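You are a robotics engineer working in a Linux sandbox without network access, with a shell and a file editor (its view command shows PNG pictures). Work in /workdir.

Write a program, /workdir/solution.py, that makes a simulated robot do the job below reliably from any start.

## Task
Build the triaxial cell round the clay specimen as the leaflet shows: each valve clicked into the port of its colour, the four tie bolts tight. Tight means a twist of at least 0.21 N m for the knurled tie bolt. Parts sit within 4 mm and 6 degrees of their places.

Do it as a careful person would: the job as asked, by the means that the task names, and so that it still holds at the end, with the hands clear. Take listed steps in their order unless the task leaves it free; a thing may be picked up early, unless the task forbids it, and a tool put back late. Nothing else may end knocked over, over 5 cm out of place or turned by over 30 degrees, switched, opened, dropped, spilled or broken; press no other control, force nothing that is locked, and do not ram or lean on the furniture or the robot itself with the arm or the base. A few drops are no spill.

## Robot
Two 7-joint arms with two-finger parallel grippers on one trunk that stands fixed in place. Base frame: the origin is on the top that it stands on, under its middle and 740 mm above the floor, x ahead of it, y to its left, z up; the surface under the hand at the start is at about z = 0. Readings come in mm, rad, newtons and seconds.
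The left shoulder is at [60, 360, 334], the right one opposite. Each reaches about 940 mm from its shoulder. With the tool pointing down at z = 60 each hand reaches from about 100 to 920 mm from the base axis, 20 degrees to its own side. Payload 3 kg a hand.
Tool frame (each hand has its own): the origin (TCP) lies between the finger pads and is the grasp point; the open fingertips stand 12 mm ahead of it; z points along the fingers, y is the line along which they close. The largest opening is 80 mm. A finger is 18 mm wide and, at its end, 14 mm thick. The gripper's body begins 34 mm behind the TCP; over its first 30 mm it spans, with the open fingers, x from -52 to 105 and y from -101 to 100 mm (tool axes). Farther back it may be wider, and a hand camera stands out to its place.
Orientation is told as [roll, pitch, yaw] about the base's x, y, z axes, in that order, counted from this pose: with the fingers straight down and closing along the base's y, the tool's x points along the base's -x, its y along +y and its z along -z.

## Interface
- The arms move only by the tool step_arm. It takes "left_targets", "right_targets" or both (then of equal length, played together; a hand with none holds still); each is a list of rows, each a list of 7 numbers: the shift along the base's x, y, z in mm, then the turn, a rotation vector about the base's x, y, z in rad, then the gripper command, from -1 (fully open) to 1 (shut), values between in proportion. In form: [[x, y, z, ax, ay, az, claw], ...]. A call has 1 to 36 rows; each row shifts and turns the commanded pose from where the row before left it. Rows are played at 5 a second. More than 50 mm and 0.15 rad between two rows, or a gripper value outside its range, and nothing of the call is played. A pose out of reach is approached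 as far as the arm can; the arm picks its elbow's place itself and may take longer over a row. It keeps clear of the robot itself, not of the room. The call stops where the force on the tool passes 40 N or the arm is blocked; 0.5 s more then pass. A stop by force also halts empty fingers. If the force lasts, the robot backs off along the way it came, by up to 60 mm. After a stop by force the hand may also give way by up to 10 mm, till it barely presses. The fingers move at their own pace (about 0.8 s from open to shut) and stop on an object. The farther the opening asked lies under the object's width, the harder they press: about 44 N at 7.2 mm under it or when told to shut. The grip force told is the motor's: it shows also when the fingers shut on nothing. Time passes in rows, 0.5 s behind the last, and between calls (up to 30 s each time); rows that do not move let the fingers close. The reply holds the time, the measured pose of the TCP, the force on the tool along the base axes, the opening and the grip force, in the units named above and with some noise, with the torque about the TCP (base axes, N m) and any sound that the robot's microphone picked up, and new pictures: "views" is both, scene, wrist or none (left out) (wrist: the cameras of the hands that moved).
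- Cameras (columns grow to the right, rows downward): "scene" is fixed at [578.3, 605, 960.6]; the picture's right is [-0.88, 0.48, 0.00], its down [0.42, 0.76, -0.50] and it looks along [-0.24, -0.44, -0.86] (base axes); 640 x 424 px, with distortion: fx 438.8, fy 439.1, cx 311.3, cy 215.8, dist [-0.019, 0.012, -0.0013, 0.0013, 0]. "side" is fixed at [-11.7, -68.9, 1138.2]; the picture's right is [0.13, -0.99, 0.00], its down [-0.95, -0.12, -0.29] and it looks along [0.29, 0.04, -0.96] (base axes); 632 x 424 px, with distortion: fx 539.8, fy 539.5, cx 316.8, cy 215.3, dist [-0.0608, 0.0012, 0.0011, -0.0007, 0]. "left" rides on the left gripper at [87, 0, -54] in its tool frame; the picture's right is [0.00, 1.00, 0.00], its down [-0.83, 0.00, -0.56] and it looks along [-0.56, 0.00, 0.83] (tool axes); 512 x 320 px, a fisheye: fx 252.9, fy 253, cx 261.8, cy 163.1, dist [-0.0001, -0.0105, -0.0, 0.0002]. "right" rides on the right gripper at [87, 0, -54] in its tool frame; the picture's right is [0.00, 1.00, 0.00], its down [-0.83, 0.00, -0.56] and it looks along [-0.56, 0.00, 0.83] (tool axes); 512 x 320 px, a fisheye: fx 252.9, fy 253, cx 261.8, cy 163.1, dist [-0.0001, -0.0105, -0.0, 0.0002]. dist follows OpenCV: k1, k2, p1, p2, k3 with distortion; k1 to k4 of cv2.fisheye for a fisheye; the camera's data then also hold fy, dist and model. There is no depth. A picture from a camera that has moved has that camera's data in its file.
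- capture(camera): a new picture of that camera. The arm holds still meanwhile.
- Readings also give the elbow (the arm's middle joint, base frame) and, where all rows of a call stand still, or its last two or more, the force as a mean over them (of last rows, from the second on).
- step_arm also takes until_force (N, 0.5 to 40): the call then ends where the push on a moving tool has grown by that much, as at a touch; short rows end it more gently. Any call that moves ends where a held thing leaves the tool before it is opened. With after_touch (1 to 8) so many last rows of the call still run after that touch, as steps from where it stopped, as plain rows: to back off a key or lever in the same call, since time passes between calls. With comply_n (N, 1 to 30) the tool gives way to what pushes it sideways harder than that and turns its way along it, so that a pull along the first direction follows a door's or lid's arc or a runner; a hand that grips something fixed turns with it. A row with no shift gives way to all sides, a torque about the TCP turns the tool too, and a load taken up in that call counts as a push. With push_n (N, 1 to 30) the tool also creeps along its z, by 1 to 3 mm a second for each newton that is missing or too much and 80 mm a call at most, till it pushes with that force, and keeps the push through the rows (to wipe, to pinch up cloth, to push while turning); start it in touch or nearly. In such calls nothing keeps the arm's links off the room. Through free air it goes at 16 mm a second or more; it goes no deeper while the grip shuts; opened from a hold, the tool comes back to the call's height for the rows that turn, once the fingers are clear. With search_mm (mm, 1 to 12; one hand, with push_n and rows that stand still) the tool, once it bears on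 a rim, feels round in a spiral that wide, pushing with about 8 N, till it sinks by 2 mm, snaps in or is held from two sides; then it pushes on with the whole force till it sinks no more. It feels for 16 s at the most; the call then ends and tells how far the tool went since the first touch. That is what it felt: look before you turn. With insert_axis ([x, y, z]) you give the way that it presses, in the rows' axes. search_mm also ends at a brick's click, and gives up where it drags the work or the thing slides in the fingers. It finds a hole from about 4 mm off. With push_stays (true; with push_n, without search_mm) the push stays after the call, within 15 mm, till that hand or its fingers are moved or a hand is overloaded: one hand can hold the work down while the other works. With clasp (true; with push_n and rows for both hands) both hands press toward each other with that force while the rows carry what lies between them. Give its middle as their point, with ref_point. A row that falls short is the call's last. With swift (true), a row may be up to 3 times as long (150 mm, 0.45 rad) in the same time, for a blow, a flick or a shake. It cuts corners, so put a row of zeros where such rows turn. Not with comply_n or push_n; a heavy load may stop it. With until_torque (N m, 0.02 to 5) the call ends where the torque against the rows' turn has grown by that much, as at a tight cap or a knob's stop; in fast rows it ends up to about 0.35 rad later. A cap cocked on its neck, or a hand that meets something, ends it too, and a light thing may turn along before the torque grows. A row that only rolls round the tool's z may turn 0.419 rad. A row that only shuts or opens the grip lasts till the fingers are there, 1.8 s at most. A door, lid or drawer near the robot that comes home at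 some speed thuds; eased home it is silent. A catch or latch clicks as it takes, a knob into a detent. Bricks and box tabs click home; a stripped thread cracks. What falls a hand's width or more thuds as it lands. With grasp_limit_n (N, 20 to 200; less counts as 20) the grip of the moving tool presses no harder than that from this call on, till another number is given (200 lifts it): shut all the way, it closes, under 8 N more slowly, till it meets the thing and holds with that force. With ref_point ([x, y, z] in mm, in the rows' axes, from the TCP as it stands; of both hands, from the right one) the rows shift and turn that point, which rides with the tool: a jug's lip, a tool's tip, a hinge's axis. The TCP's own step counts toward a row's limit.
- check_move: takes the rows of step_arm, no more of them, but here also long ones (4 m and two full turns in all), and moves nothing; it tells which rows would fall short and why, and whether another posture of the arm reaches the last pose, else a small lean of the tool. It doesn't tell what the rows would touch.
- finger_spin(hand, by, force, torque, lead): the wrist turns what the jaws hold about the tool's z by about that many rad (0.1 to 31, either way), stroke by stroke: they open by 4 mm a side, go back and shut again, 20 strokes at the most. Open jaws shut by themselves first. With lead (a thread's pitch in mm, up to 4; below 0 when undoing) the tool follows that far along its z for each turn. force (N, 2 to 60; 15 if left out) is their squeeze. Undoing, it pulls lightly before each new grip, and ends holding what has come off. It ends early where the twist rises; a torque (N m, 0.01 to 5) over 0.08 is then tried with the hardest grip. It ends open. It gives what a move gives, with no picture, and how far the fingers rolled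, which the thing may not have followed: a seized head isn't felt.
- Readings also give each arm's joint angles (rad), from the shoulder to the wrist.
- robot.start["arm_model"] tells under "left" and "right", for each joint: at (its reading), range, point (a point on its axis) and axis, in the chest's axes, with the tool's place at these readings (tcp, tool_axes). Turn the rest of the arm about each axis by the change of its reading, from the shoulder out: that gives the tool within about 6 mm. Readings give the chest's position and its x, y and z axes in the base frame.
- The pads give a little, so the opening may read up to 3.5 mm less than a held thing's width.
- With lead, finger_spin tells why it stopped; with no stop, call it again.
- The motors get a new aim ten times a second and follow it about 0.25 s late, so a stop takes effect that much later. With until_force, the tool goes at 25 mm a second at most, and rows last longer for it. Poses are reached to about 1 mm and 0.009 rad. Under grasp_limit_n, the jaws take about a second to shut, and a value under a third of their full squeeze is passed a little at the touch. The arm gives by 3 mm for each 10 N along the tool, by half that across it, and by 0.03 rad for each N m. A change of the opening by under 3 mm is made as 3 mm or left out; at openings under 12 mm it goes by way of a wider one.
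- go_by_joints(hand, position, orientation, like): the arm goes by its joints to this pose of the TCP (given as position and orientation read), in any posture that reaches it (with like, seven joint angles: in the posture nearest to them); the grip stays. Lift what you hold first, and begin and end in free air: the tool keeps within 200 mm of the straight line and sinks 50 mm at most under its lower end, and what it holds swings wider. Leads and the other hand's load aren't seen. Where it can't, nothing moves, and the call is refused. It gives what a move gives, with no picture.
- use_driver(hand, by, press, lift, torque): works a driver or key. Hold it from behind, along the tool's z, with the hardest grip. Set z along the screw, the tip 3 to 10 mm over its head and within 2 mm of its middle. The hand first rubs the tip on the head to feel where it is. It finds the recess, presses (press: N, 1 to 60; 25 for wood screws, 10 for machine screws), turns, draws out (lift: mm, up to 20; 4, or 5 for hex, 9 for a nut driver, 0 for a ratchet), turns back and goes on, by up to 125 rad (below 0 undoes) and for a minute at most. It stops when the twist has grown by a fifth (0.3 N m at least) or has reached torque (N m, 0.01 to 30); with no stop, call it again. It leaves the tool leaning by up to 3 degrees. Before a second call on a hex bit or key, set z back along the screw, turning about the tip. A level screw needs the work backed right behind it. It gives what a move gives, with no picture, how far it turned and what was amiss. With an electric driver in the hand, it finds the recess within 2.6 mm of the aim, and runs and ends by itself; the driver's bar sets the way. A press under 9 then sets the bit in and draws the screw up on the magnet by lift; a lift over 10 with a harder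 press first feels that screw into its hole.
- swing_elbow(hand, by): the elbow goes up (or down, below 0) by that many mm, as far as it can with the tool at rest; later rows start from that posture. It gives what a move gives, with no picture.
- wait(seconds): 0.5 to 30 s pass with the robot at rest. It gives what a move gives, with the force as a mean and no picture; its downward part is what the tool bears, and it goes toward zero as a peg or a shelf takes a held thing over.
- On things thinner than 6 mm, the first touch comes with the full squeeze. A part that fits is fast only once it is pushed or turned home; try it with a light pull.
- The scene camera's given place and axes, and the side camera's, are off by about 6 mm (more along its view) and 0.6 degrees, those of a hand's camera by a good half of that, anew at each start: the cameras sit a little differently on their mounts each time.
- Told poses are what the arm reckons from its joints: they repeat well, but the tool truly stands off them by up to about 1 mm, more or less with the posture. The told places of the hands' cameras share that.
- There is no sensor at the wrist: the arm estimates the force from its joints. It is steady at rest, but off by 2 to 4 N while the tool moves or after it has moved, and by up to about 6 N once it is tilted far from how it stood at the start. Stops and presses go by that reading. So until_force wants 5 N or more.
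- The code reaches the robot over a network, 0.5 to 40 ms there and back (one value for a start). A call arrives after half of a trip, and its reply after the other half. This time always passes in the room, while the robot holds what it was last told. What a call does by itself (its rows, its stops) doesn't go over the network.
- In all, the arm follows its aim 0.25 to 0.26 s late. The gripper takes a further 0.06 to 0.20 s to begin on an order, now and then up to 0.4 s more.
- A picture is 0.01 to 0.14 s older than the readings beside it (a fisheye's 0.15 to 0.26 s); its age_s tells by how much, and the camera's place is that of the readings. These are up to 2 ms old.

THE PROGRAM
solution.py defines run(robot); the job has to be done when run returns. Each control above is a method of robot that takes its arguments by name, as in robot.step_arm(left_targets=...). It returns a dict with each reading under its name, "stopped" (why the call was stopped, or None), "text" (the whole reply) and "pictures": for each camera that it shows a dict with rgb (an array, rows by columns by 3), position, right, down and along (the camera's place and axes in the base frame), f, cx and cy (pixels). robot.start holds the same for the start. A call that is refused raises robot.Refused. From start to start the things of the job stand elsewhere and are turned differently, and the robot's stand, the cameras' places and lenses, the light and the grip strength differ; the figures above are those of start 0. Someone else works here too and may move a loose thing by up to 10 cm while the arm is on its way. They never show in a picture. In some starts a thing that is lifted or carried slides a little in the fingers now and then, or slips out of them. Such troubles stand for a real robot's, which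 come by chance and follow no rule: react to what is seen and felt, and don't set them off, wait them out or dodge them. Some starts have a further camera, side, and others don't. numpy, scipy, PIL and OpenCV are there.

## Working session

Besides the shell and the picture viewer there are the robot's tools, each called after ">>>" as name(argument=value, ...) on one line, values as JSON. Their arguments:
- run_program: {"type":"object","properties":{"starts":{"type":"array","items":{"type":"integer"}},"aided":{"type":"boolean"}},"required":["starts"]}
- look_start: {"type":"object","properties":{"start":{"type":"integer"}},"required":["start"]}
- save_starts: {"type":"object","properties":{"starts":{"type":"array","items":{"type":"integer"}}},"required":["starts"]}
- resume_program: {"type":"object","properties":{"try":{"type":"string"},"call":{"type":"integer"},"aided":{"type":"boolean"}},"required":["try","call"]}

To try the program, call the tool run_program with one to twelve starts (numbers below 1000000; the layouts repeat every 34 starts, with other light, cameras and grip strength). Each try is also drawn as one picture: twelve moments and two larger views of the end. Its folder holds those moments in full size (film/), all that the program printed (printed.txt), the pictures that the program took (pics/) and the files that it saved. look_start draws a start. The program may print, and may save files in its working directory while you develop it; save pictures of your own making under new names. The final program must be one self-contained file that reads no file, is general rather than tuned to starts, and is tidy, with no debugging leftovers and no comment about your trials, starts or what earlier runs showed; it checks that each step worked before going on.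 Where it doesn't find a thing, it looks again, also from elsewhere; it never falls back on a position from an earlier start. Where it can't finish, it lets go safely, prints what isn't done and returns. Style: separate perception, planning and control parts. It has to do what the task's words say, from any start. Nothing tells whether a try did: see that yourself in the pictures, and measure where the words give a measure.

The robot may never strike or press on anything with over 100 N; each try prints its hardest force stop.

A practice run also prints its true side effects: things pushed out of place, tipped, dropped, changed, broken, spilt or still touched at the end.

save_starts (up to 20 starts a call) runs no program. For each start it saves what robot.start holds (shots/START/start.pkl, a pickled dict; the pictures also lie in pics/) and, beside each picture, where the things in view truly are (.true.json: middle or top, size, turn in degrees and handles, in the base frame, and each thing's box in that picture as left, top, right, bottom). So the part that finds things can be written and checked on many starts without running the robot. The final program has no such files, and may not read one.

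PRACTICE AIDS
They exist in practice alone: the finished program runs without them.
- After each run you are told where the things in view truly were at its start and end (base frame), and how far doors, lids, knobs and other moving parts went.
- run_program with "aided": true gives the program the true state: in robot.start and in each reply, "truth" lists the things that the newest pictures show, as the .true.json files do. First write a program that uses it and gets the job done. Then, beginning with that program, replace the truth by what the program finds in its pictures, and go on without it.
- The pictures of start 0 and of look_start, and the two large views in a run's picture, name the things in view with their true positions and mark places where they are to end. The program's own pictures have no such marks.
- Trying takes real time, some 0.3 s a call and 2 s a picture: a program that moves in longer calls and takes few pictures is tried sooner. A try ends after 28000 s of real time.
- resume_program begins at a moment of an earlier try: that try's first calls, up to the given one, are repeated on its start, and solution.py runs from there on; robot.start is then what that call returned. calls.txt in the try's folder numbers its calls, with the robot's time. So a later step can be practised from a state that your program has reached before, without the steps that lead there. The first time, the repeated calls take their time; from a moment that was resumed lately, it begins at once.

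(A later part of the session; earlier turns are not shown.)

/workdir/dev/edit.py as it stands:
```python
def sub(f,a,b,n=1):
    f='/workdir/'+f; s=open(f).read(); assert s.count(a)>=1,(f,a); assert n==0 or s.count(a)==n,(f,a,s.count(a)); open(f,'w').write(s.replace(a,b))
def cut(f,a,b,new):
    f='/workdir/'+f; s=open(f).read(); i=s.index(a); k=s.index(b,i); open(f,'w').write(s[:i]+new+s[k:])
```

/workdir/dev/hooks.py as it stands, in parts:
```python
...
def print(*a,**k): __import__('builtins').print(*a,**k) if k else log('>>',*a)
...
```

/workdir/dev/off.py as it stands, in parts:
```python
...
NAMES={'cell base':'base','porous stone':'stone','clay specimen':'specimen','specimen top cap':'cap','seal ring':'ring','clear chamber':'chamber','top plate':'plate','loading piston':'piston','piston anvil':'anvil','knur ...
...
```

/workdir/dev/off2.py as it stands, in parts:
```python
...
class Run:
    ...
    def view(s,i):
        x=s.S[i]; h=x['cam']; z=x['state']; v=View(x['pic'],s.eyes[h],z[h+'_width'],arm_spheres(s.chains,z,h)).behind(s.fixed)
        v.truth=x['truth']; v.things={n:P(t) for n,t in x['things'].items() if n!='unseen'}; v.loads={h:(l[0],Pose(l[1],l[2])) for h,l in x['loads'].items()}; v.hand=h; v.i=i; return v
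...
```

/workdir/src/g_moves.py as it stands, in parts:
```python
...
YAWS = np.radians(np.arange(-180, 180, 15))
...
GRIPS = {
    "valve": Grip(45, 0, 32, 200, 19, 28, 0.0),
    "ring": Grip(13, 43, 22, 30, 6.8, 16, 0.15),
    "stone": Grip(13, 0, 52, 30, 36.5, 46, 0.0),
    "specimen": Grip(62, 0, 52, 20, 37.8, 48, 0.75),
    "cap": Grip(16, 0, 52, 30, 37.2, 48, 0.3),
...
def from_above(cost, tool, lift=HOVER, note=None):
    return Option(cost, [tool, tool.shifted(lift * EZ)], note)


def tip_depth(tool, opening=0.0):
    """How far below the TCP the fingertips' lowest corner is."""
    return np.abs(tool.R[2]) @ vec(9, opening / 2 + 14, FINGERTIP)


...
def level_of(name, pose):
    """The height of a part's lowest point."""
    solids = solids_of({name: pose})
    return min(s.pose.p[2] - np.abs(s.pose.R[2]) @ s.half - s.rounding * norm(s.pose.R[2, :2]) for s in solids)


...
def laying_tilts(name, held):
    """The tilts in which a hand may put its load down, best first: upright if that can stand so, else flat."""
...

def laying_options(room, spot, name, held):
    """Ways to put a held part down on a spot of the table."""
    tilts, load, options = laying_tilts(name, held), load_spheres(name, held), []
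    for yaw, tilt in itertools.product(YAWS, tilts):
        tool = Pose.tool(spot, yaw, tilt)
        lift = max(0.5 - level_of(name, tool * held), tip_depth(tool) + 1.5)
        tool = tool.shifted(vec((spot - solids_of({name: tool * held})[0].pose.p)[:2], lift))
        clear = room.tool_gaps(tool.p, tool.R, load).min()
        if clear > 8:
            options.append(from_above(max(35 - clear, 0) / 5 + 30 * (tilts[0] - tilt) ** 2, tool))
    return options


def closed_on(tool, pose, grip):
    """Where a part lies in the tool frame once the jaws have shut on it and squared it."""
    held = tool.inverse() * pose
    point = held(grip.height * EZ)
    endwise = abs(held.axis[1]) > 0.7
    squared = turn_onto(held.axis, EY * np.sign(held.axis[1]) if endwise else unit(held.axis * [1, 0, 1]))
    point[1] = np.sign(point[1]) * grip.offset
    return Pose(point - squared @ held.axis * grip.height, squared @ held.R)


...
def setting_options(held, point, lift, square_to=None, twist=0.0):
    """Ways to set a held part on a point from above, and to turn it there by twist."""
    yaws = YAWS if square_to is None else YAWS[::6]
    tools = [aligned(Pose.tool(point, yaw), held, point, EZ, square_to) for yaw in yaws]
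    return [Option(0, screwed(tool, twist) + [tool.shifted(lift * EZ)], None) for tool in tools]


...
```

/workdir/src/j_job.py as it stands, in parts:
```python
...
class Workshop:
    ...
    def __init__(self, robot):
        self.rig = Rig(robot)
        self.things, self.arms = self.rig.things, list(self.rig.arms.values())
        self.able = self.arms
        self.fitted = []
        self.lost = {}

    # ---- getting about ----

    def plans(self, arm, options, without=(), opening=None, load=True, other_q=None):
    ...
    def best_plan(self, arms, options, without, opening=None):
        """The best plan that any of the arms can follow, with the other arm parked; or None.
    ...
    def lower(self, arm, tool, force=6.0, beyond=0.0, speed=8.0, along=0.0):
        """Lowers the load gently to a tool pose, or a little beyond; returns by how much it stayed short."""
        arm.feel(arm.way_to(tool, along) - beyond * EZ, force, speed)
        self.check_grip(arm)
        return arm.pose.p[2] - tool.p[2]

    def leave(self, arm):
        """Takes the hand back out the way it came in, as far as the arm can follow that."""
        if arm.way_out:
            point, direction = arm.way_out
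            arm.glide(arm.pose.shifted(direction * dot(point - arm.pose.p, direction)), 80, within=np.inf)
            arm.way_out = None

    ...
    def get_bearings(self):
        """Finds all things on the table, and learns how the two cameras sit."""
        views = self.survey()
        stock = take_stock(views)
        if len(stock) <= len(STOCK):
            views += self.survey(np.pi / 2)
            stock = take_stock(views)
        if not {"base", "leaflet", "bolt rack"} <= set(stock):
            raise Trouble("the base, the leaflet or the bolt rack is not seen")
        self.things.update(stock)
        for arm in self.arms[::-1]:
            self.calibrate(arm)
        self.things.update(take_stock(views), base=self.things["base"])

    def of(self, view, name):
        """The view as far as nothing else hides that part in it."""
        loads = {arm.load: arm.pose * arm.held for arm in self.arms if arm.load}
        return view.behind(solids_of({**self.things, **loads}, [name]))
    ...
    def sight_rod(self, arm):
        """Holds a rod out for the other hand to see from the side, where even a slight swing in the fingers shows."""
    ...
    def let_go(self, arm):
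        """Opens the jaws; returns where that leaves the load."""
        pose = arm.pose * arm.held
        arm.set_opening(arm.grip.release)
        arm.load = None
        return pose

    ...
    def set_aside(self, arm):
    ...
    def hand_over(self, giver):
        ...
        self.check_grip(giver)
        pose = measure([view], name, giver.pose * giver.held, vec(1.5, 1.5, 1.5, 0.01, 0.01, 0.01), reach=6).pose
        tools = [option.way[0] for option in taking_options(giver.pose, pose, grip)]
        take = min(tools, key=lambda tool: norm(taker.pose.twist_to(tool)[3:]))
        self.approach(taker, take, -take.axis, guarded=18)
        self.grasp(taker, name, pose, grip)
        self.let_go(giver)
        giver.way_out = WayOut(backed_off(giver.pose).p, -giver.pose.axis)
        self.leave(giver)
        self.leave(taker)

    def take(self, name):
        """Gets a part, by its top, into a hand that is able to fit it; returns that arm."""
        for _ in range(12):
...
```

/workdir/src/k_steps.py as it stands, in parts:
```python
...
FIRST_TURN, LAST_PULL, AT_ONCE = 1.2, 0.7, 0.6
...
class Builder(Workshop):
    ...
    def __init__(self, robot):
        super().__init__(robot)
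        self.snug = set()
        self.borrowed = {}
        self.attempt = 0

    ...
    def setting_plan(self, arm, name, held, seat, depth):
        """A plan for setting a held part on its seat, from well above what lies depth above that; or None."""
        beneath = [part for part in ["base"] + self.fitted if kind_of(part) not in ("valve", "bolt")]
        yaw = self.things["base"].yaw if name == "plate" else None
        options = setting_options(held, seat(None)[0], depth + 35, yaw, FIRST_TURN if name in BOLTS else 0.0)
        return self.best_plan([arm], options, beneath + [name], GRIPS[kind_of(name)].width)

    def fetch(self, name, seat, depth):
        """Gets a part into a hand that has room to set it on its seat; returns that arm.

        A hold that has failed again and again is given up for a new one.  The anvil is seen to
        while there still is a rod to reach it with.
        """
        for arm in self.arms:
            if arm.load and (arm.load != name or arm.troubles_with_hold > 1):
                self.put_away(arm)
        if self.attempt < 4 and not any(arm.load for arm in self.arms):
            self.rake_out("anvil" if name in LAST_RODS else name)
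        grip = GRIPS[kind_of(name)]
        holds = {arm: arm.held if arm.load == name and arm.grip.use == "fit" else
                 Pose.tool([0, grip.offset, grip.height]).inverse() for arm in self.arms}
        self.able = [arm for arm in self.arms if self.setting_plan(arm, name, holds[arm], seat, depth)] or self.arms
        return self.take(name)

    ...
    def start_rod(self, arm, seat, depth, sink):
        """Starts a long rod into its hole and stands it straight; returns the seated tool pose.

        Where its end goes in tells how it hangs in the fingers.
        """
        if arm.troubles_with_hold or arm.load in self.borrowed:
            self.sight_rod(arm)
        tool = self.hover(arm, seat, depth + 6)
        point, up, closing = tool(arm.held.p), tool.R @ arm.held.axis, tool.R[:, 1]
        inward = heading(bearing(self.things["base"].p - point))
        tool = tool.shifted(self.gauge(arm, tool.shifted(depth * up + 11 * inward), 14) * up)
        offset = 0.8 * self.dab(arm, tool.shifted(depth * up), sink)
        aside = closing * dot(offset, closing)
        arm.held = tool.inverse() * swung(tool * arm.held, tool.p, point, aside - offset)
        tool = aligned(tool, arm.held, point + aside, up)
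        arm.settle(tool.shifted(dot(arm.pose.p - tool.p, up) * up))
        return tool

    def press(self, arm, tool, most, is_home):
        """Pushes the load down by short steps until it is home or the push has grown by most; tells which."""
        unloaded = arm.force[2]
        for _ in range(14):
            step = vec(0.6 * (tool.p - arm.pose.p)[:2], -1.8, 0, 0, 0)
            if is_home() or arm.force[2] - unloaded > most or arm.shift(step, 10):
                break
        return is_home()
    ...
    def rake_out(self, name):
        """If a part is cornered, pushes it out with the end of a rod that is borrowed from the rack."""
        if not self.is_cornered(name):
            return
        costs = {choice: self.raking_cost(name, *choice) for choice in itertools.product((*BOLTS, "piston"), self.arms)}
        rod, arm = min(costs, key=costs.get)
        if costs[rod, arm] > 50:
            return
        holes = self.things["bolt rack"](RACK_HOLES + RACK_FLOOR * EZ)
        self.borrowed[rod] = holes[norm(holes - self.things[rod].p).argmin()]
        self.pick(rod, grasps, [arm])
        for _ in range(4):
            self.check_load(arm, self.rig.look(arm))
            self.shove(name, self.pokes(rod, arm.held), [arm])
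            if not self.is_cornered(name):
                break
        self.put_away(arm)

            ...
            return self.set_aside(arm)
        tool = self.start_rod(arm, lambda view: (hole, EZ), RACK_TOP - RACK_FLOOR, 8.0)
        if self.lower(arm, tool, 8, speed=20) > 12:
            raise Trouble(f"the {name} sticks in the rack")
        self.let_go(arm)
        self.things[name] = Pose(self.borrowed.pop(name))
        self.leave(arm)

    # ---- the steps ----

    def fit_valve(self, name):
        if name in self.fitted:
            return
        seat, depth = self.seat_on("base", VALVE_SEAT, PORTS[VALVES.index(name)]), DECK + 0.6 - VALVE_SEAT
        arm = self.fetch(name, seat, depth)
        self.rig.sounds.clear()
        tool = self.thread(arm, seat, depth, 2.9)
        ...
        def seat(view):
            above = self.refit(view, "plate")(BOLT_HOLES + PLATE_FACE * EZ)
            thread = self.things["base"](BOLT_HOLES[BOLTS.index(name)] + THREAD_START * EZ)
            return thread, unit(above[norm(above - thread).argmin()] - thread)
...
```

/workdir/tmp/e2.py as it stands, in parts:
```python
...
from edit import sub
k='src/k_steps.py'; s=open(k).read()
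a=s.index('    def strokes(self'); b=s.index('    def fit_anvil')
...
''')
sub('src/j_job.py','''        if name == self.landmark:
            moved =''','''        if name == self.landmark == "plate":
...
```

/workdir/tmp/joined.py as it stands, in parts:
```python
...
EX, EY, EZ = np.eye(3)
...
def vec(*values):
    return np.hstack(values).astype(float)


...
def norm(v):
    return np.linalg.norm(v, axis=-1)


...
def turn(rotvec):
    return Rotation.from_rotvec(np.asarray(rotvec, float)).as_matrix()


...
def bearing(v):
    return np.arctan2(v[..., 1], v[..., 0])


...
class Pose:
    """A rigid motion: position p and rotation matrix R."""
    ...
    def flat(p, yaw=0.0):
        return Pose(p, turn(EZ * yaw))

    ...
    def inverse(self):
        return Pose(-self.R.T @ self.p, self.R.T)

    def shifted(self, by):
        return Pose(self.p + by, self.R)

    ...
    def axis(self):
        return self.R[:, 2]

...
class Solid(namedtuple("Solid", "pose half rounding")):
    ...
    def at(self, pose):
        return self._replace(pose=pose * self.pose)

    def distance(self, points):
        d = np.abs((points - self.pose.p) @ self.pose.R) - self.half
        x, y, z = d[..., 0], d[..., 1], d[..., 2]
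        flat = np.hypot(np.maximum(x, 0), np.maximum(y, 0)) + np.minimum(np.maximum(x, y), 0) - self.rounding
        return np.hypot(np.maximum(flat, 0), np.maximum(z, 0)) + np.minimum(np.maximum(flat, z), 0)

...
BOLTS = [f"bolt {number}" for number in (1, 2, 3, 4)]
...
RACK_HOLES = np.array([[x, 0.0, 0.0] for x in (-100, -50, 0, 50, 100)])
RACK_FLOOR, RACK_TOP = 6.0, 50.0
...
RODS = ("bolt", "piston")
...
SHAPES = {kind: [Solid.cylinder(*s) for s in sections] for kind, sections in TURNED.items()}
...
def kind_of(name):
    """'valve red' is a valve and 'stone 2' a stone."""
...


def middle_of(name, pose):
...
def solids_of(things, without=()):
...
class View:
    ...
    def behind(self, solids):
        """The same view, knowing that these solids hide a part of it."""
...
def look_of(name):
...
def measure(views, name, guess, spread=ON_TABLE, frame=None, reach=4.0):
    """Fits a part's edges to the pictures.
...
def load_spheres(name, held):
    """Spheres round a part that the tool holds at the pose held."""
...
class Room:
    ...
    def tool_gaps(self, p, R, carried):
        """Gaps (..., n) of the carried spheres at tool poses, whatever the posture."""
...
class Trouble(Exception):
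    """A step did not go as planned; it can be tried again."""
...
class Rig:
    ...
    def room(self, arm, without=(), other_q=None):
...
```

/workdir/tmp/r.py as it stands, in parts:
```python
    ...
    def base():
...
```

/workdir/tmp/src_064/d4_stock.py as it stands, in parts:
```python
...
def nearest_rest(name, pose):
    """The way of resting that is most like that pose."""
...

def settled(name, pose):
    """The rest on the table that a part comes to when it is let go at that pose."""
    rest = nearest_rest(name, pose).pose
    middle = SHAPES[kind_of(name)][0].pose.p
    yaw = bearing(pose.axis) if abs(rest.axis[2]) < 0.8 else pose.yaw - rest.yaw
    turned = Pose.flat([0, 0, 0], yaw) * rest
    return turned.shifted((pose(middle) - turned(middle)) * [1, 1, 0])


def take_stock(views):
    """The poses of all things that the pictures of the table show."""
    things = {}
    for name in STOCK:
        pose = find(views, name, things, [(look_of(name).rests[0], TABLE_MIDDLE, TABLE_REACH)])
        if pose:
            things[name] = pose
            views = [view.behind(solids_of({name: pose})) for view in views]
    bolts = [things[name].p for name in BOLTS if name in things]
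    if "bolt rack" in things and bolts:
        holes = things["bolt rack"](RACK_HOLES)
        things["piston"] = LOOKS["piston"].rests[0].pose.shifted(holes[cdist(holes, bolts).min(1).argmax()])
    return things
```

```bash
cd /workdir && cp -r src tmp/src_066 && cat > tmp/e.py <<'EOF'
import sys; sys.path.insert(0,'/workdir/dev')
from edit import *
cut('src/d4_stock.py','def settled(name, pose):','def take_stock','''def settled(name, pose):
    """The rest on the table that a part comes to when it is let go at that pose.  A slanting rod topples."""
    rest, kept = nearest_rest(name, pose).pose, SHAPES[kind_of(name)][0].pose.p
    if kind_of(name) in RODS and 0.2 < pose.axis[2] < 0.9:
        rest, kept = look_of(name).rests[1].pose, np.zeros(3)
    yaw = bearing(pose.axis) if abs(rest.axis[2]) < 0.8 else pose.yaw - rest.yaw
    turned = Pose.flat([0, 0, 0], yaw) * rest
    return turned.shifted((pose(kept) - turned(kept)) * [1, 1, 0])


''')
cut('src/g_moves.py','def laying_options(room','def closed_on','''def laying_options(room, spot, name, held):
    """Ways to put a held part down so that it comes to rest on a spot of the table, clear of all else."""
    tilts, options = laying_tilts(name, held), []
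    for yaw, tilt in itertools.product(YAWS, tilts):
        tool = Pose.tool(spot, yaw, tilt)
        lift = max(0.5 - level_of(name, tool * held), tip_depth(tool) + 1.5)
        tool = tool.shifted(vec((spot - solids_of({name: settled(name, tool * held)})[0].pose.p)[:2], lift))
        spheres = np.vstack([load_spheres(name, pose) for pose in (tool * held, settled(name, tool * held))])
        clear = room.tool_gaps(np.zeros(3), np.eye(3), spheres).min()
        if clear > 8:
            options.append(from_above(max(35 - clear, 0) / 5 + 30 * (tilts[0] - tilt) ** 2, tool))
    return options


''')
sub('src/j_job.py','''        self.lost = {}

''','''        self.lost = {}
        self.homes = {}

''')
sub('src/j_job.py','''        self.things.update(take_stock(views), base=self.things["base"])
''','''        self.things.update(take_stock(views), base=self.things["base"])
        holes = self.things["bolt rack"](RACK_HOLES + RACK_FLOOR * EZ)
        self.homes = {name: holes[norm(holes - pose.p).argmin()]
                      for name, pose in self.things.items() if kind_of(name) in RODS}
''')
sub('src/j_job.py','''        self.leave(giver)
        self.leave(taker)
''','''        self.leave(giver)
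        self.leave(taker)
        if kind_of(name) in RODS:
            self.sight_rod(taker)
''')
sub('src/k_steps.py','''        self.borrowed = {}
''','')
sub('src/k_steps.py','if arm.troubles_with_hold or arm.load in self.borrowed:','if arm.troubles_with_hold:')
cut('src/k_steps.py','        beneath = [part for part in','    def fetch(','''        point, base = seat(None)[0], self.things["base"]
        cell = [part for part in ["base"] + self.fitted if kind_of(part) not in ("valve", "bolt")]
        beneath = cell if SHAPES["base"][0].at(base).distance(point * [1, 1, 0]) < 1 else []
        yaw, twist = base.yaw if name == "plate" else None, FIRST_TURN if name in BOLTS else 0.0
        options = setting_options(held, point, depth + 35, yaw, twist)
        return self.best_plan([arm], options, beneath + [name], GRIPS[kind_of(name)].width)

''')
sub('src/k_steps.py','''        holes = self.things["bolt rack"](RACK_HOLES + RACK_FLOOR * EZ)
        self.borrowed[rod] = holes[norm(holes - self.things[rod].p).argmin()]
''','')
cut('src/k_steps.py','''        self.put_away(arm)

    def put_away''','    # ---- the steps ----','''        self.sight_rod(arm)
        self.put_away(arm)

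    def put_away(self, arm):
        """Frees a hand: a rod goes back into its hole in the rack if it will, anything else onto the table."""
        def home(view):
            return self.homes[name], EZ

        name, depth = arm.load, RACK_TOP - RACK_FLOOR
        may_go_home = name in self.homes and arm.grip.use == "fit" and arm.troubles_with_hold < 4
        if not (may_go_home and self.setting_plan(arm, name, arm.held, home, depth + 6)):
            return self.set_aside(arm)
        if self.lower(arm, self.start_rod(arm, home, depth, 8.0), 8, speed=20) > 12:
            raise Trouble(f"the {name} sticks in the rack")
        self.let_go(arm)
        self.things[name] = Pose(self.homes[name])
        self.leave(arm)

''')
EOF
python3 tmp/e.py && grep -n "borrowed" src/*.py; cat build.sh; cat dev/off.py dev/offplan.py; grep -n "swing\|find piston\|seek\|let_go" runs/066_start155/log.txt | head -50; grep -n "swing" runs/066_start59/log.txt runs/066_start*/log.txt runs/065*/log.txt | cut -c1-220
```

```text
src/k_steps.py:224:        """If a part is cornered, pushes it out with the end of a rod that is borrowed from the rack."""
#!/bin/bash
# usage: build.sh [extra files...]  (no arguments: the final file)
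cd /workdir; cat src/*.py "$@" > solution.py; python3 -m py_compile solution.py && wc -l solution.py
from lib import *
import glob
from sheet import sheet
def arm_spheres(chains,state,own):
    out=[]
    for h,c in chains.items():
        q=np.array(state[h+'_joint angles']); car=c.hand if h!=own else np.zeros((0,4))
        s=np.c_[c.spheres(q,car),vec(c.links[:,3],car[:,3])]
        if h==own: s=s[c.link_of<4]
        out.append(s);
    return np.vstack(out)
def views_of(d,start=None,sel=None):
    S=pickle.load(open(d+'/shots.pkl','rb')); st=pickle.load(open(d+'/start.pkl','rb')) if start is None else load(start)
    chains={h:Chain(st,h) for h in('left','right')}; eyes={h:Eye() for h in chains}; V=[]; T={}
    S=[s for s in S if s['cam'] in chains]
    for s in S:
        h=s['cam']; z=s['state']; eyes[h].note(Pose(z[h+'_position'],Rotation.from_euler('xyz',z[h+'_orientation']).as_matrix()@TOOL_DOWN),s['pic'])
    for s in S:
        h=s['cam']; z=s['state']; v=View(s['pic'],eyes[h],z[h+'_width'],arm_spheres(chains,z,h)).behind(MAST+robot_solids(chains['left'])+robot_solids(chains['right'])); v.tag=s['tag']; v.truth=s.get('truth'); v.hand=h; V.append(v)
        for t in s.get('truth') or []: T[(t['name'],tuple(t['centre']))]=t
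    for h,e in eyes.items():
        c=[v.table_colour() for v in V if v.hand==h]
        if c: e.white=np.median(c,0)
    return V,list(T.values())
SURV=sorted(glob.glob('/workdir/runs/016*'))
def ortho(V,z,step=2,f=lambda v:v.rgb.astype(np.float32)):
    X,Y=np.meshgrid(np.arange(760,-80,-step),np.arange(740,-740,-step),indexing='ij'); P=np.stack([X,Y,np.full(X.shape,z)],-1).astype(float)
    acc=0;W=0
    for v in V:
        px=v.pixels(P); d=P-v.camera.p; w=v.sees(P,px)*(-d[...,2]/norm(d))**8
        acc=acc+v.sample(f(v),px)*w[...,None]; W=W+w
    return acc/(W[...,None]+1e-9)

def draw(v,name,pose,others=(),sc=3,half=70,m=None):
    m=match_edges(v.behind(others),name,pose,1.5); px=v.pixels(pose(m.points)); off=misfit(m,pose)
    if not len(px): return np.zeros((420,420,3),np.uint8)
    u0=(px.min(0)+px.max(0))/2; half=max(np.ptp(px,axis=0).max()/2+8,20); sc=210/half
    M=np.array([[sc,0,sc*(half-u0[0])],[0,sc,sc*(half-u0[1])]])
    im=cv2.warpAffine(np.ascontiguousarray(v.rgb[:,:,::-1]),M,(420,420),flags=cv2.INTER_CUBIC)
    for u,s,o in zip(px,m.strength,off):
        q=M@[*u,1]; cv2.circle(im,(int(q[0]*16),int(q[1]*16)),18,(0,255,0) if s>0.5 and abs(o)<1 else (255,0,255),-1,cv2.LINE_AA,4)
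    return im
NAMES={'cell base':'base','porous stone':'stone','clay specimen':'specimen','specimen top cap':'cap','seal ring':'ring','clear chamber':'chamber','top plate':'plate','loading piston':'piston','piston anvil':'anvil','knurled tie bolt':'bolt','valve stand':'valve stand',**{f'{c} valve':f'valve {c}' for c in COLOURS}}
def centre_of(n,pose): return pose([0,-24,0]) if n=='base' else pose([0,0,23.5]) if n.startswith('valve') and n!='valve stand' else pose.p
def err(n,pose,T):
    c=[centre_of(n,pose)[:2]-t['centre'][:2] for t in T if NAMES.get(t['name'])==(n if n in NAMES.values() else kind_of(n))]
    return min(c,key=norm) if c else vec(np.nan,np.nan)
from off2 import *
class FakeRobot:
    class Refused(Exception): pass
    def __init__(s,r):
        s.start=dict(r.st); s.start['pictures']={h:next(x['pic'] for x in r.S if x['cam']==h) for h in r.chains}
def shop(r,things=None):
    j=Builder(FakeRobot(r)); j.things.update(things or r.things)
    for a in j.arms:
        a.eye=r.eyes[a.hand]
    j.parked={h:PARKING[0] for h in r.chains}; j.best_for_either=lambda o,n:j.best_plan(j.arms,o,[n])
    return j
def blockers(j,arm,tool,opening,without=()):
    car=arm.carried(opening,False); c=tool(car[:,:3]); out={}
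    S={n:solids_of({n:p}) for n,p in j.things.items() if n not in without}; S['mast']=MAST; S['feet']=robot_solids(j.arms[0].chain)+robot_solids(j.arms[1].chain)
    for n,ss in S.items():
        g=np.min([s.distance(c)-car[:,3] for s in ss],0); k=g.argmin()
        if g[k]<8: out[n]=(round(g[k],1),car[k,:3].round().tolist())
    return out
def topview(j,size=1.0):
    im=np.full((int(760*size),int(1400*size),3),230,np.uint8)
    f=lambda P:(np.c_[700-P[:,1],700-P[:,0]]*size).astype(np.int32)
    S=[(n,s) for n,p in j.things.items() for s in solids_of({n:p})]+[('',s) for s in MAST[:2]+robot_solids(j.arms[0].chain)+robot_solids(j.arms[1].chain)]
    for n,s in S:
        P=np.vstack([s.pose(c*s.half+circle(s.rounding,0,16)) for c in itertools.product((1,-1),repeat=3)])
        col={'valve red':(0,0,255),'valve blue':(255,0,0),'valve green':(0,160,0),'valve yellow':(0,190,220)}.get(n,(60,60,60))
        if n=='leaflet': P=j.things[n](grid((0,180),(-212,212),0))
        cv2.polylines(im,[cv2.convexHull(f(P))],True,col,1,cv2.LINE_AA)
    return im
if __name__=='__main__':
    import sys
    r=Run(sys.argv[1]); j=shop(r,r.view(28).things)
    for n in VALVES:
        o=grasps(n,j.things[n]); p=j.best_for_either(o,[n],28); print(n,p and (p.hand,round(p.cost,1)),blockers(j,j.arms[0],o[0].way[0],28,[n]))
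    cv2.imwrite('/workdir/tmp/sheet.jpg',topview(j,0.8))
18:[ 236.1]    let_go bolt 1 tcp z 96 tilt 1.05 at [ 359. -192.    4.] []
19:[ 237.4] == seek bolt 1
35:[ 338.0]    swing piston #36 q0.90 n44 was [  0.   0. 106.] now [  6.2   0.  105.9] applied [  6.6   0.  106.2] err [-0.1  0.2  0.7] tilt 2.7/3
46:[ 361.5]    let_go piston tcp z 113 tilt 0.05 at [ 313. -281.    6.] []
57:[ 387.4]    let_go piston tcp z 59 tilt 1.05 at [136.   3.   6.] []
58:[ 388.7] == seek piston
62:[ 423.5]    find piston [257.27 190.98   3.24] err [ 44.9 246.7  35.9] tilt 47.8/90
64:[ 483.9]    find piston [181.3  194.35  16.17] err [-60.2 219.8  11.2] tilt 89.0/90
71:[ 505.7] == seek piston
75:[ 551.5]    find piston [224.4  294.46   6.  ] err [ 57.6 263.6   0. ] tilt 90.0/90
77:[ 598.6]    find piston [130.4   69.59  24.  ] err [-110.4  102.5   18. ] tilt 90.0/90
83:[ 598.6]    find piston [221.5  303.22   6.  ] err [ 20.5 382.1   0. ] tilt 90.0/90
85:[ 665.6]    find piston [224.97 291.45  14.  ] err [ 58.6 260.7   8. ] tilt 90.0/90
92:[ 685.9]    find piston [187.58 192.67  14.  ] err [-53.9 218.1   8. ] tilt 90.0/90
95:[ 689.8] == seek piston
99:[ 740.5]    find piston [225.33 290.5    6.  ] err [ 58.7 259.7   0. ] tilt 90.0/90
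101:[ 785.6]    find piston [188.56 186.18   6.  ] err [-52.9 211.5   0. ] tilt 90.0/90
118:[ 844.6]    let_go bolt 1 tcp z 259 tilt 0.50 at [ 329. -111.  153.] []
121:[ 858.8]    swing bolt 1 #67 q0.52 n85 was [ -0.1   0.  183.9] now [-40.5   0.  178.7] applied None err [ 6.  -0.2  4.8] tilt 13.7/14
181:[ 991.3]    swing bolt 1 #70 q0.52 n79 was [-41.5  -0.7 183.1] now [-34.5  -0.7 183.8] applied None err [ 1.2 -1.8  0.4] tilt 12.5/14
192:[1015.3]    let_go bolt 1 tcp z 193 tilt 0.22 at [ 362. -285.    6.] []
runs/066_start59/log.txt:32:[ 300.6]    swing piston #36 q0.82 n48 was [  0.   0. 106.] now [  7.9   0.  105.7] applied [  7.    0.  106.1] err [ 0.4 -0.1 -0.4] tilt 4.5/4
runs/066_start59/log.txt:133:[ 660.1]    swing piston #58 q0.87 n44 was [  0.  -0. 106.] now [ -2.2  -0.  105.9] applied None err [ 1.3 -0.1 -6.4] tilt 1.3/1
runs/066_start59/log.txt:138:[ 673.3]    swing piston #59 q0.90 n44 was [ -2.2  -0.  105.9] now [ -1.8  -0.  106. ] applied None err [ 1.4 -0.2 -6.4] tilt 0.7/1
runs/066_start59/log.txt:156:[ 745.7]    swing bolt 4 #65 q0.54 n90 was [-37.1   0.  180.4] now [-93.    0.  159.6] applied None err [-2.8  0.4 -3.4] tilt 29.9/33
runs/066_start59/log.txt:161:[ 759.7]    swing bolt 4 #66 q0.95 n84 was [-93.    0.  159.6] now [-99.3   0.  155.1] applied None err [ 0.7  0.4 -1.2] tilt 32.5/33
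runs/066_start59/log.txt:166:[ 770.7]    swing bolt 4 #67 q0.99 n84 was [-99.3   0.  155.1] now [-98.9   0.  154.9] applied None err [ 0.2  0.4 -1.1] tilt 32.6/33
runs/066_start140/log.txt:42:[ 382.5]    swing piston #36 q0.88 n46 was [  0.   0. 106.] now [  8.7   0.  105.6] applied [  5.9   0.  106.1] err [ 0.5 -0.1  0.5] tilt 5.1/4
runs/066_start140/log.txt:105:[ 739.4]    swing piston #57 q0.96 n46 was [  0.1   0.  106.2] now [  2.7   0.  106.1] applied None err [-0.4 -0.3  3.6] tilt 2.4/3
runs/066_start140/log.txt:110:[ 750.4]    swing piston #58 q0.95 n46 was [  2.7   0.  106.1] now [  2.8   0.  106.1] applied None err [-0.5 -0.2  3.6] tilt 2.4/3
runs/066_start140/log.txt:115:[ 762.2]    swing piston #59 q0.94 n46 was [  2.8   0.  106.1] now [  2.7   0.  106.1] applied None err [-0.4 -0.3  3.6] tilt 2.4/3
runs/066_start140/log.txt:131:[ 818.9]    swing bolt 4 #64 q0.80 n88 was [-71.6  -0.  169.9] now [-71.6   0.  169.9] applied None err [ 3.  -0.  -6.6] tilt 23.1/23
runs/066_start140/log.txt:136:[ 829.4]    swing bolt 4 #65 q0.87 n87 was [-71.6   0.  169.9] now [-71.4   0.  169.9] applied None err [ 2.7 -0.1 -6.6] tilt 23.2/23
runs/066_start140/log.txt:141:[ 841.1]    swing bolt 4 #66 q0.86 n86 was [-71.4   0.  169.9] now [-70.8   0.  170.3] applied None err [ 2.6 -0.  -6.7] tilt 22.9/23
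runs/066_start155/log.txt:35:[ 338.0]    swing piston #36 q0.90 n44 was [  0.   0. 106.] now [  6.2   0.  105.9] applied [  6.6   0.  106.2] err [-0.1  0.2  0.7] tilt 2.7/3
runs/066_start155/log.txt:121:[ 858.8]    swing bolt 1 #67 q0.52 n85 was [ -0.1   0.  183.9] now [-40.5   0.  178.7] applied None err [ 6.  -0.2  4.8] tilt 13.7/14
runs/066_start155/log.txt:181:[ 991.3]    swing bolt 1 #70 q0.52 n79 was [-41.5  -0.7 183.1] now [-34.5  -0.7 183.8] applied None err [ 1.2 -1.8  0.4] tilt 12.5/14
runs/066_start33/log.txt:39:[ 342.8]    swing piston #36 q0.81 n46 was [  0.   0. 106.] now [  6.6  -0.  105.6] applied [  6.6   0.  105.9] err [1.  0.1 0.2] tilt 4.9/4
runs/066_start33/log.txt:144:[ 926.5]    swing bolt 4 #71 q0.82 n91 was [ -0.1   0.  184.2] now [  0.5   0.  184.2] applied None err [ 1.2  0.2 -0.5] tilt 0.4/1
runs/066_start41/log.txt:32:[ 335.6]    swing piston #36 q0.90 n47 was [  0.   0. 106.] now [  5.4   0.  105.8] applied [  6.4   0.  106. ] err [ 0.1 -1.4 -0.6] tilt 3.8/3
runs/066_start41/log.txt:83:[ 551.5]    swing piston #52 q0.83 n46 was [ -0.3  -0.  106.3] now [ -0.4   0.  106.3] applied None err [-0.6 -0.4  1.1] tilt 0.1/0
runs/066_start41/log.txt:88:[ 564.8]    swing piston #53 q0.91 n46 was [ -0.4   0.  106.3] now [  0.4   0.  106.3] applied None err [-0.8 -0.4  1.1] tilt 0.5/0
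runs/066_start41/log.txt:93:[ 576.5]    swing piston #54 q0.88 n46 was [  0.4   0.  106.3] now [ -0.4   0.  106.3] applied None err [-0.5 -0.4  1.1] tilt 0.2/0
runs/066_start41/log.txt:109:[ 638.6]    swing bolt 4 #59 q0.82 n88 was [-71.7   0.  169.9] now [-90.2   0.  161. ] applied None err [ 1.7  1.  -2.4] tilt 29.0/29
runs/066_start59/log.txt:32:[ 300.6]    swing piston #36 q0.82 n48 was [  0.   0. 106.] now [  7.9   0.  105.7] applied [  7.    0.  106.1] err [ 0.4 -0.1 -0.4] tilt 4.5/4
runs/066_start59/log.txt:133:[ 660.1]    swing piston #58 q0.87 n44 was [  0.  -0. 106.] now [ -2.2  -0.  105.9] applied None err [ 1.3 -0.1 -6.4] tilt 1.3/1
runs/066_start59/log.txt:138:[ 673.3]    swing piston #59 q0.90 n44 was [ -2.2  -0.  105.9] now [ -1.8  -0.  106. ] applied None err [ 1.4 -0.2 -6.4] tilt 0.7/1
runs/066_start59/log.txt:156:[ 745.7]    swing bolt 4 #65 q0.54 n90 was [-37.1   0.  180.4] now [-93.    0.  159.6] applied None err [-2.8  0.4 -3.4] tilt 29.9/33
runs/066_start59/log.txt:161:[ 759.7]    swing bolt 4 #66 q0.95 n84 was [-93.    0.  159.6] now [-99.3   0.  155.1] applied None err [ 0.7  0.4 -1.2] tilt 32.5/33
runs/066_start59/log.txt:166:[ 770.7]    swing bolt 4 #67 q0.99 n84 was [-99.3   0.  155.1] now [-98.9   0.  154.9] applied None err [ 0.2  0.4 -1.1] tilt 32.6/33
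runs/065_start140/log.txt:8:[ 251.0]    swing bolt 1 #29 q0.88 n91 was [  0.   0. 184.] now [-10.1  -0.  183.8] true [ -9.3   0.  183.7] err [ 66.4 265.2 209.1] tilt 2.5/0
runs/065_start155/log.txt:8:[ 221.9]    swing bolt 1 #29 q0.91 n89 was [  0.   0. 184.] now [-10.1   0.  183.7] true [ -9.7   0.  183.9] err [-0.1 -0.2 -0.6] tilt 3.0/3
runs/065_start33/log.txt:8:[ 225.3]    swing bolt 1 #29 q0.86 n95 was [  0.   0. 184.] now [-12.8   0.  183.7] true [-10.7   0.  183.9] err [ 0.3  0.5 -0.7] tilt 3.4/3
runs/065_start41/log.txt:8:[ 222.0]    swing bolt 1 #29 q0.92 n95 was [  0.   0. 184.] now [-10.2   0.  183.7] true [-10.3  -0.  184.5] err [ 49.6 308.2 209.7] tilt 3.1/0
runs/065_start44/log.txt:8:[ 222.9]    swing bolt 1 #29 q0.82 n89 was [  0.   0. 184.] now [-12.2  -0.  183.6] true [-10.3   0.  184. ] err [ 0.9 -0.5  0.1] tilt 3.8/4
runs/065_start59/log.txt:8:[ 226.1]    swing bolt 1 #29 q0.92 n95 was [  0.   0. 184.] now [-10.3   0.  183.6] true [ -9.9  -0.  183.3] err [-107.6  500.2  209.8] tilt 3.6/0
```

```bash
cd /workdir/dev && cat > t_sw.py <<'EOF'
from off2 import *
import time
def ms(view,name,tool,held,spread,span,n,shifts=(0,)):
    fits=[measure([view],name,tool*Pose([x,0,0],turn(EY*s))*held,spread,tool,6) for s in np.linspace(-span,span,n) for x in shifts]
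    b=max(fits,key=lambda f:f.quality); return b._replace(pose=tool.inverse()*b.pose)
for d in sorted(glob.glob('/workdir/runs/06[56]_start*')):
    r=Run(d.split('/')[-1])
    for i,x in enumerate(r.S):
        if x['tag']!='sight_rod' and not (x['tag']=='g' ): continue
        v=r.view(i); hs=[h for h in v.loads if h!=v.hand]
        if not hs: continue
        h=hs[0]; n,held=v.loads[h]; tool=r.tool(x,h); v2=v.behind(solids_of(v.things,[n]))
        T=[t for t in v.truth or [] if NAMES.get(t['name'])==kind_of(n)]
        out=[]
        for a in ((vec(1.5,0,0,0,0.03,0),0.3,21),(vec(3,0,0,0,0.03,0),0.6,41),(vec(3,0,3,0,0.03,0),0.6,41),(vec(3,0,3,0,0.03,0),0.6,41,(0,-5,5))):
            t=time.time(); f=ms(v2,n,tool,held,*a); t=time.time()-t; mid=middle_of(n,tool*f.pose)
            e=min((mid-tt['centre'] for tt in T),key=norm) if T else vec(np.nan,0,0)
            out.append(f"q{f.quality:.2f} {e.round(1) if norm(e)<40 else '?'} {t:.1f}s")
        print(d[-9:],i,n,' | '.join(out),flush=True)
EOF
timeout 280 python3 t_sw.py
```

```text
_start140 29 bolt 1 q0.78 ? 0.3s | q0.77 ? 0.4s | q0.76 ? 0.5s | q0.78 ? 1.5s
_start155 29 bolt 1 q0.79 [-0.  -0.2 -0.6] 0.2s | q0.79 [ 0.  -0.2 -0.6] 0.4s | q0.79 [-0.  -0.2 -0.7] 0.5s | q0.79 [-0.  -0.2 -0.7] 1.5s
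5_start33 29 bolt 1 q0.74 [ 0.2  0.5 -0.7] 0.3s | q0.75 [ 0.3  0.5 -0.7] 0.4s | q0.74 [ 0.2  0.5 -1.4] 0.5s | q0.75 [ 0.3  0.5 -1.5] 1.4s
5_start41 29 bolt 1 q0.76 ? 0.3s | q0.76 ? 0.5s | q0.81 ? 0.6s | q0.81 ? 1.5s
5_start44 29 bolt 1 q0.70 [ 0.8 -0.5  0.1] 0.3s | q0.70 [ 0.9 -0.5  0.1] 0.4s | q0.74 [ 0.9 -0.5 -1.3] 0.5s | q0.74 [ 0.9 -0.5 -1.4] 1.5s
5_start59 29 bolt 1 q0.79 ? 0.3s | q0.79 ? 0.5s | q0.80 ? 0.5s | q0.80 ? 1.5s
_start140 36 piston q0.73 [ 0.5 -0.1  0.5] 0.2s | q0.73 [ 0.6 -0.1  0.5] 0.3s | q0.74 [ 0.5 -0.1  0.4] 0.4s | q0.74 [ 0.5 -0.1  0.4] 1.2s
_start140 57 piston q0.84 [-0.3 -0.3  3.6] 0.2s | q0.84 [-0.3 -0.3  3.6] 0.3s | q0.84 [-0.3 -0.3  3.5] 0.4s | q0.84 [-0.3 -0.3  3.5] 1.2s
_start140 58 piston q0.82 [-0.5 -0.2  3.6] 0.2s | q0.82 [-0.5 -0.2  3.6] 0.3s | q0.82 [-0.4 -0.2  3.6] 0.4s | q0.82 [-0.5 -0.2  3.5] 1.2s
_start140 59 piston q0.76 [-0.4 -0.3  3.6] 0.2s | q0.76 [-0.4 -0.3  3.6] 0.4s | q0.76 [-0.4 -0.3  3.6] 0.4s | q0.76 [-0.4 -0.3  3.6] 1.3s
_start140 64 bolt 4 q0.80 [ 3.  -0.  -6.6] 0.2s | q0.80 [ 3.  -0.  -6.6] 0.4s | q0.83 [ 3.4 -0.  -7.4] 0.5s | q0.86 [ 2.2 -0.  -4.7] 1.4s
_start140 65 bolt 4 q0.87 [ 2.7 -0.1 -6.6] 0.3s | q0.86 [ 2.7 -0.1 -6.6] 0.4s | q0.86 [ 3.2 -0.1 -7.7] 0.5s | q0.86 [ 3.2 -0.1 -7.7] 1.5s
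_start140 66 bolt 4 q0.86 [ 2.6 -0.  -6.7] 0.3s | q0.86 [ 2.6 -0.  -6.7] 0.4s | q0.86 [ 2.6 -0.  -6.7] 0.5s | q0.90 [ 1.7 -0.  -4.8] 1.4s
_start155 36 piston q0.72 [0.1 0.2 0.7] 0.2s | q0.71 [0.1 0.2 0.7] 0.3s | q0.71 [0.  0.2 0.7] 0.4s | q0.71 [0.  0.2 0.7] 1.2s
_start155 67 bolt 1 q0.43 [ 6.  -0.2  4.8] 0.3s | q0.44 [ 6.  -0.2  4.8] 0.4s | q0.48 [ 6.6 -0.3  2.1] 0.5s | q0.48 [ 6.6 -0.3  2.1] 1.5s
_start155 70 bolt 1 q0.53 [ 1.4 -1.8  0.3] 0.2s | q0.91 [-0.3 -1.8  1.1] 0.4s | q0.94 [ 0.3 -1.8 -1. ] 0.5s | q0.94 [ 0.3 -1.8 -1. ] 1.4s
6_start33 36 piston q0.64 [1.  0.1 0.2] 0.2s | q0.64 [1.1 0.1 0.2] 0.3s | q0.64 [ 1.1  0.1 -0.9] 0.4s | q0.66 [2.3 0.1 1.3] 1.2s
6_start33 71 bolt 4 q0.73 [ 1.1  0.2 -0.5] 0.3s | q0.73 [ 1.2  0.2 -0.5] 0.5s | q0.72 [ 1.1  0.2 -0.6] 0.5s | q0.72 [ 1.3  0.2 -0.5] 1.6s
6_start41 36 piston q0.70 [ 0.1 -1.4 -0.6] 0.2s | q0.70 [ 0.1 -1.4 -0.6] 0.3s | q0.69 [ 0.1 -1.4 -0.7] 0.4s | q0.69 [ 0.1 -1.4 -0.7] 1.2s
6_start41 52 piston q0.73 [ 3.1 -0.3  1.1] 0.2s | q0.72 [ 3.2 -0.3  1.1] 0.3s | q0.73 [ 3.2 -0.3  1.1] 0.4s | q0.75 [ 3.3 -0.3  1.1] 1.2s
6_start41 53 piston q0.73 [-0.8 -0.4  1.1] 0.2s | q0.74 [-0.7 -0.4  1.1] 0.3s | q0.73 [-0.8 -0.4  1.1] 0.4s | q0.73 [-0.8 -0.4  1.1] 1.2s
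6_start41 54 piston q0.73 [-0.5 -0.4  1.1] 0.2s | q0.73 [ 3.3 -0.3  1.1] 0.3s | q0.72 [-0.5 -0.4  1.1] 0.4s | q0.72 [-0.5 -0.4  1.1] 1.2s
6_start41 59 bolt 4 q0.82 [ 1.7  1.  -2.4] 0.2s | q0.80 [ 1.7  1.  -2.4] 0.4s | q0.83 [ 1.6  1.  -2.3] 0.5s | q0.84 [ 2.5  1.  -3.8] 1.4s
6_start59 36 piston q0.66 [ 0.3 -0.1 -0.4] 0.2s | q0.66 [ 0.3 -0.1 -0.4] 0.3s | q0.66 [ 0.3 -0.1 -0.4] 0.4s | q0.66 [ 0.3 -0.1 -0.4] 1.1s
6_start59 58 piston q0.69 [ 1.3 -0.1 -6.3] 0.2s | q0.69 [ 1.2 -0.1 -6.3] 0.4s | q0.69 [ 1.2 -0.1 -6.4] 0.4s | q0.69 [ 1.2 -0.1 -6.4] 1.1s
6_start59 59 piston q0.69 [ 1.4 -0.2 -6.4] 0.2s | q0.68 [ 1.3 -0.2 -6.4] 0.3s | q0.68 [ 1.3 -0.2 -6.4] 0.4s | q0.68 [ 1.3 -0.2 -6.4] 1.1s
6_start59 65 bolt 4 q0.55 [-2.7  0.4 -3.5] 0.2s | q0.83 [ 0.6  0.4 -1.3] 0.4s | q0.88 [ 0.9  0.4 -1.9] 0.5s | q0.88 [-1.7  0.4  1.9] 1.4s
6_start59 66 bolt 4 q0.95 [ 0.7  0.4 -1.2] 0.2s | q0.95 [ 0.5  0.4 -1.1] 0.4s | q0.92 [ 1.2  0.4 -2.2] 0.4s | q0.92 [ 1.2  0.4 -2.2] 1.4s
6_start59 67 bolt 4 q0.93 [ 0.2  0.4 -1.1] 0.2s | q0.93 [ 0.2  0.4 -1.2] 0.4s | q0.92 [ 0.3  0.4 -1.3] 0.4s | q0.92 [ 0.3  0.4 -1.3] 1.3s
```

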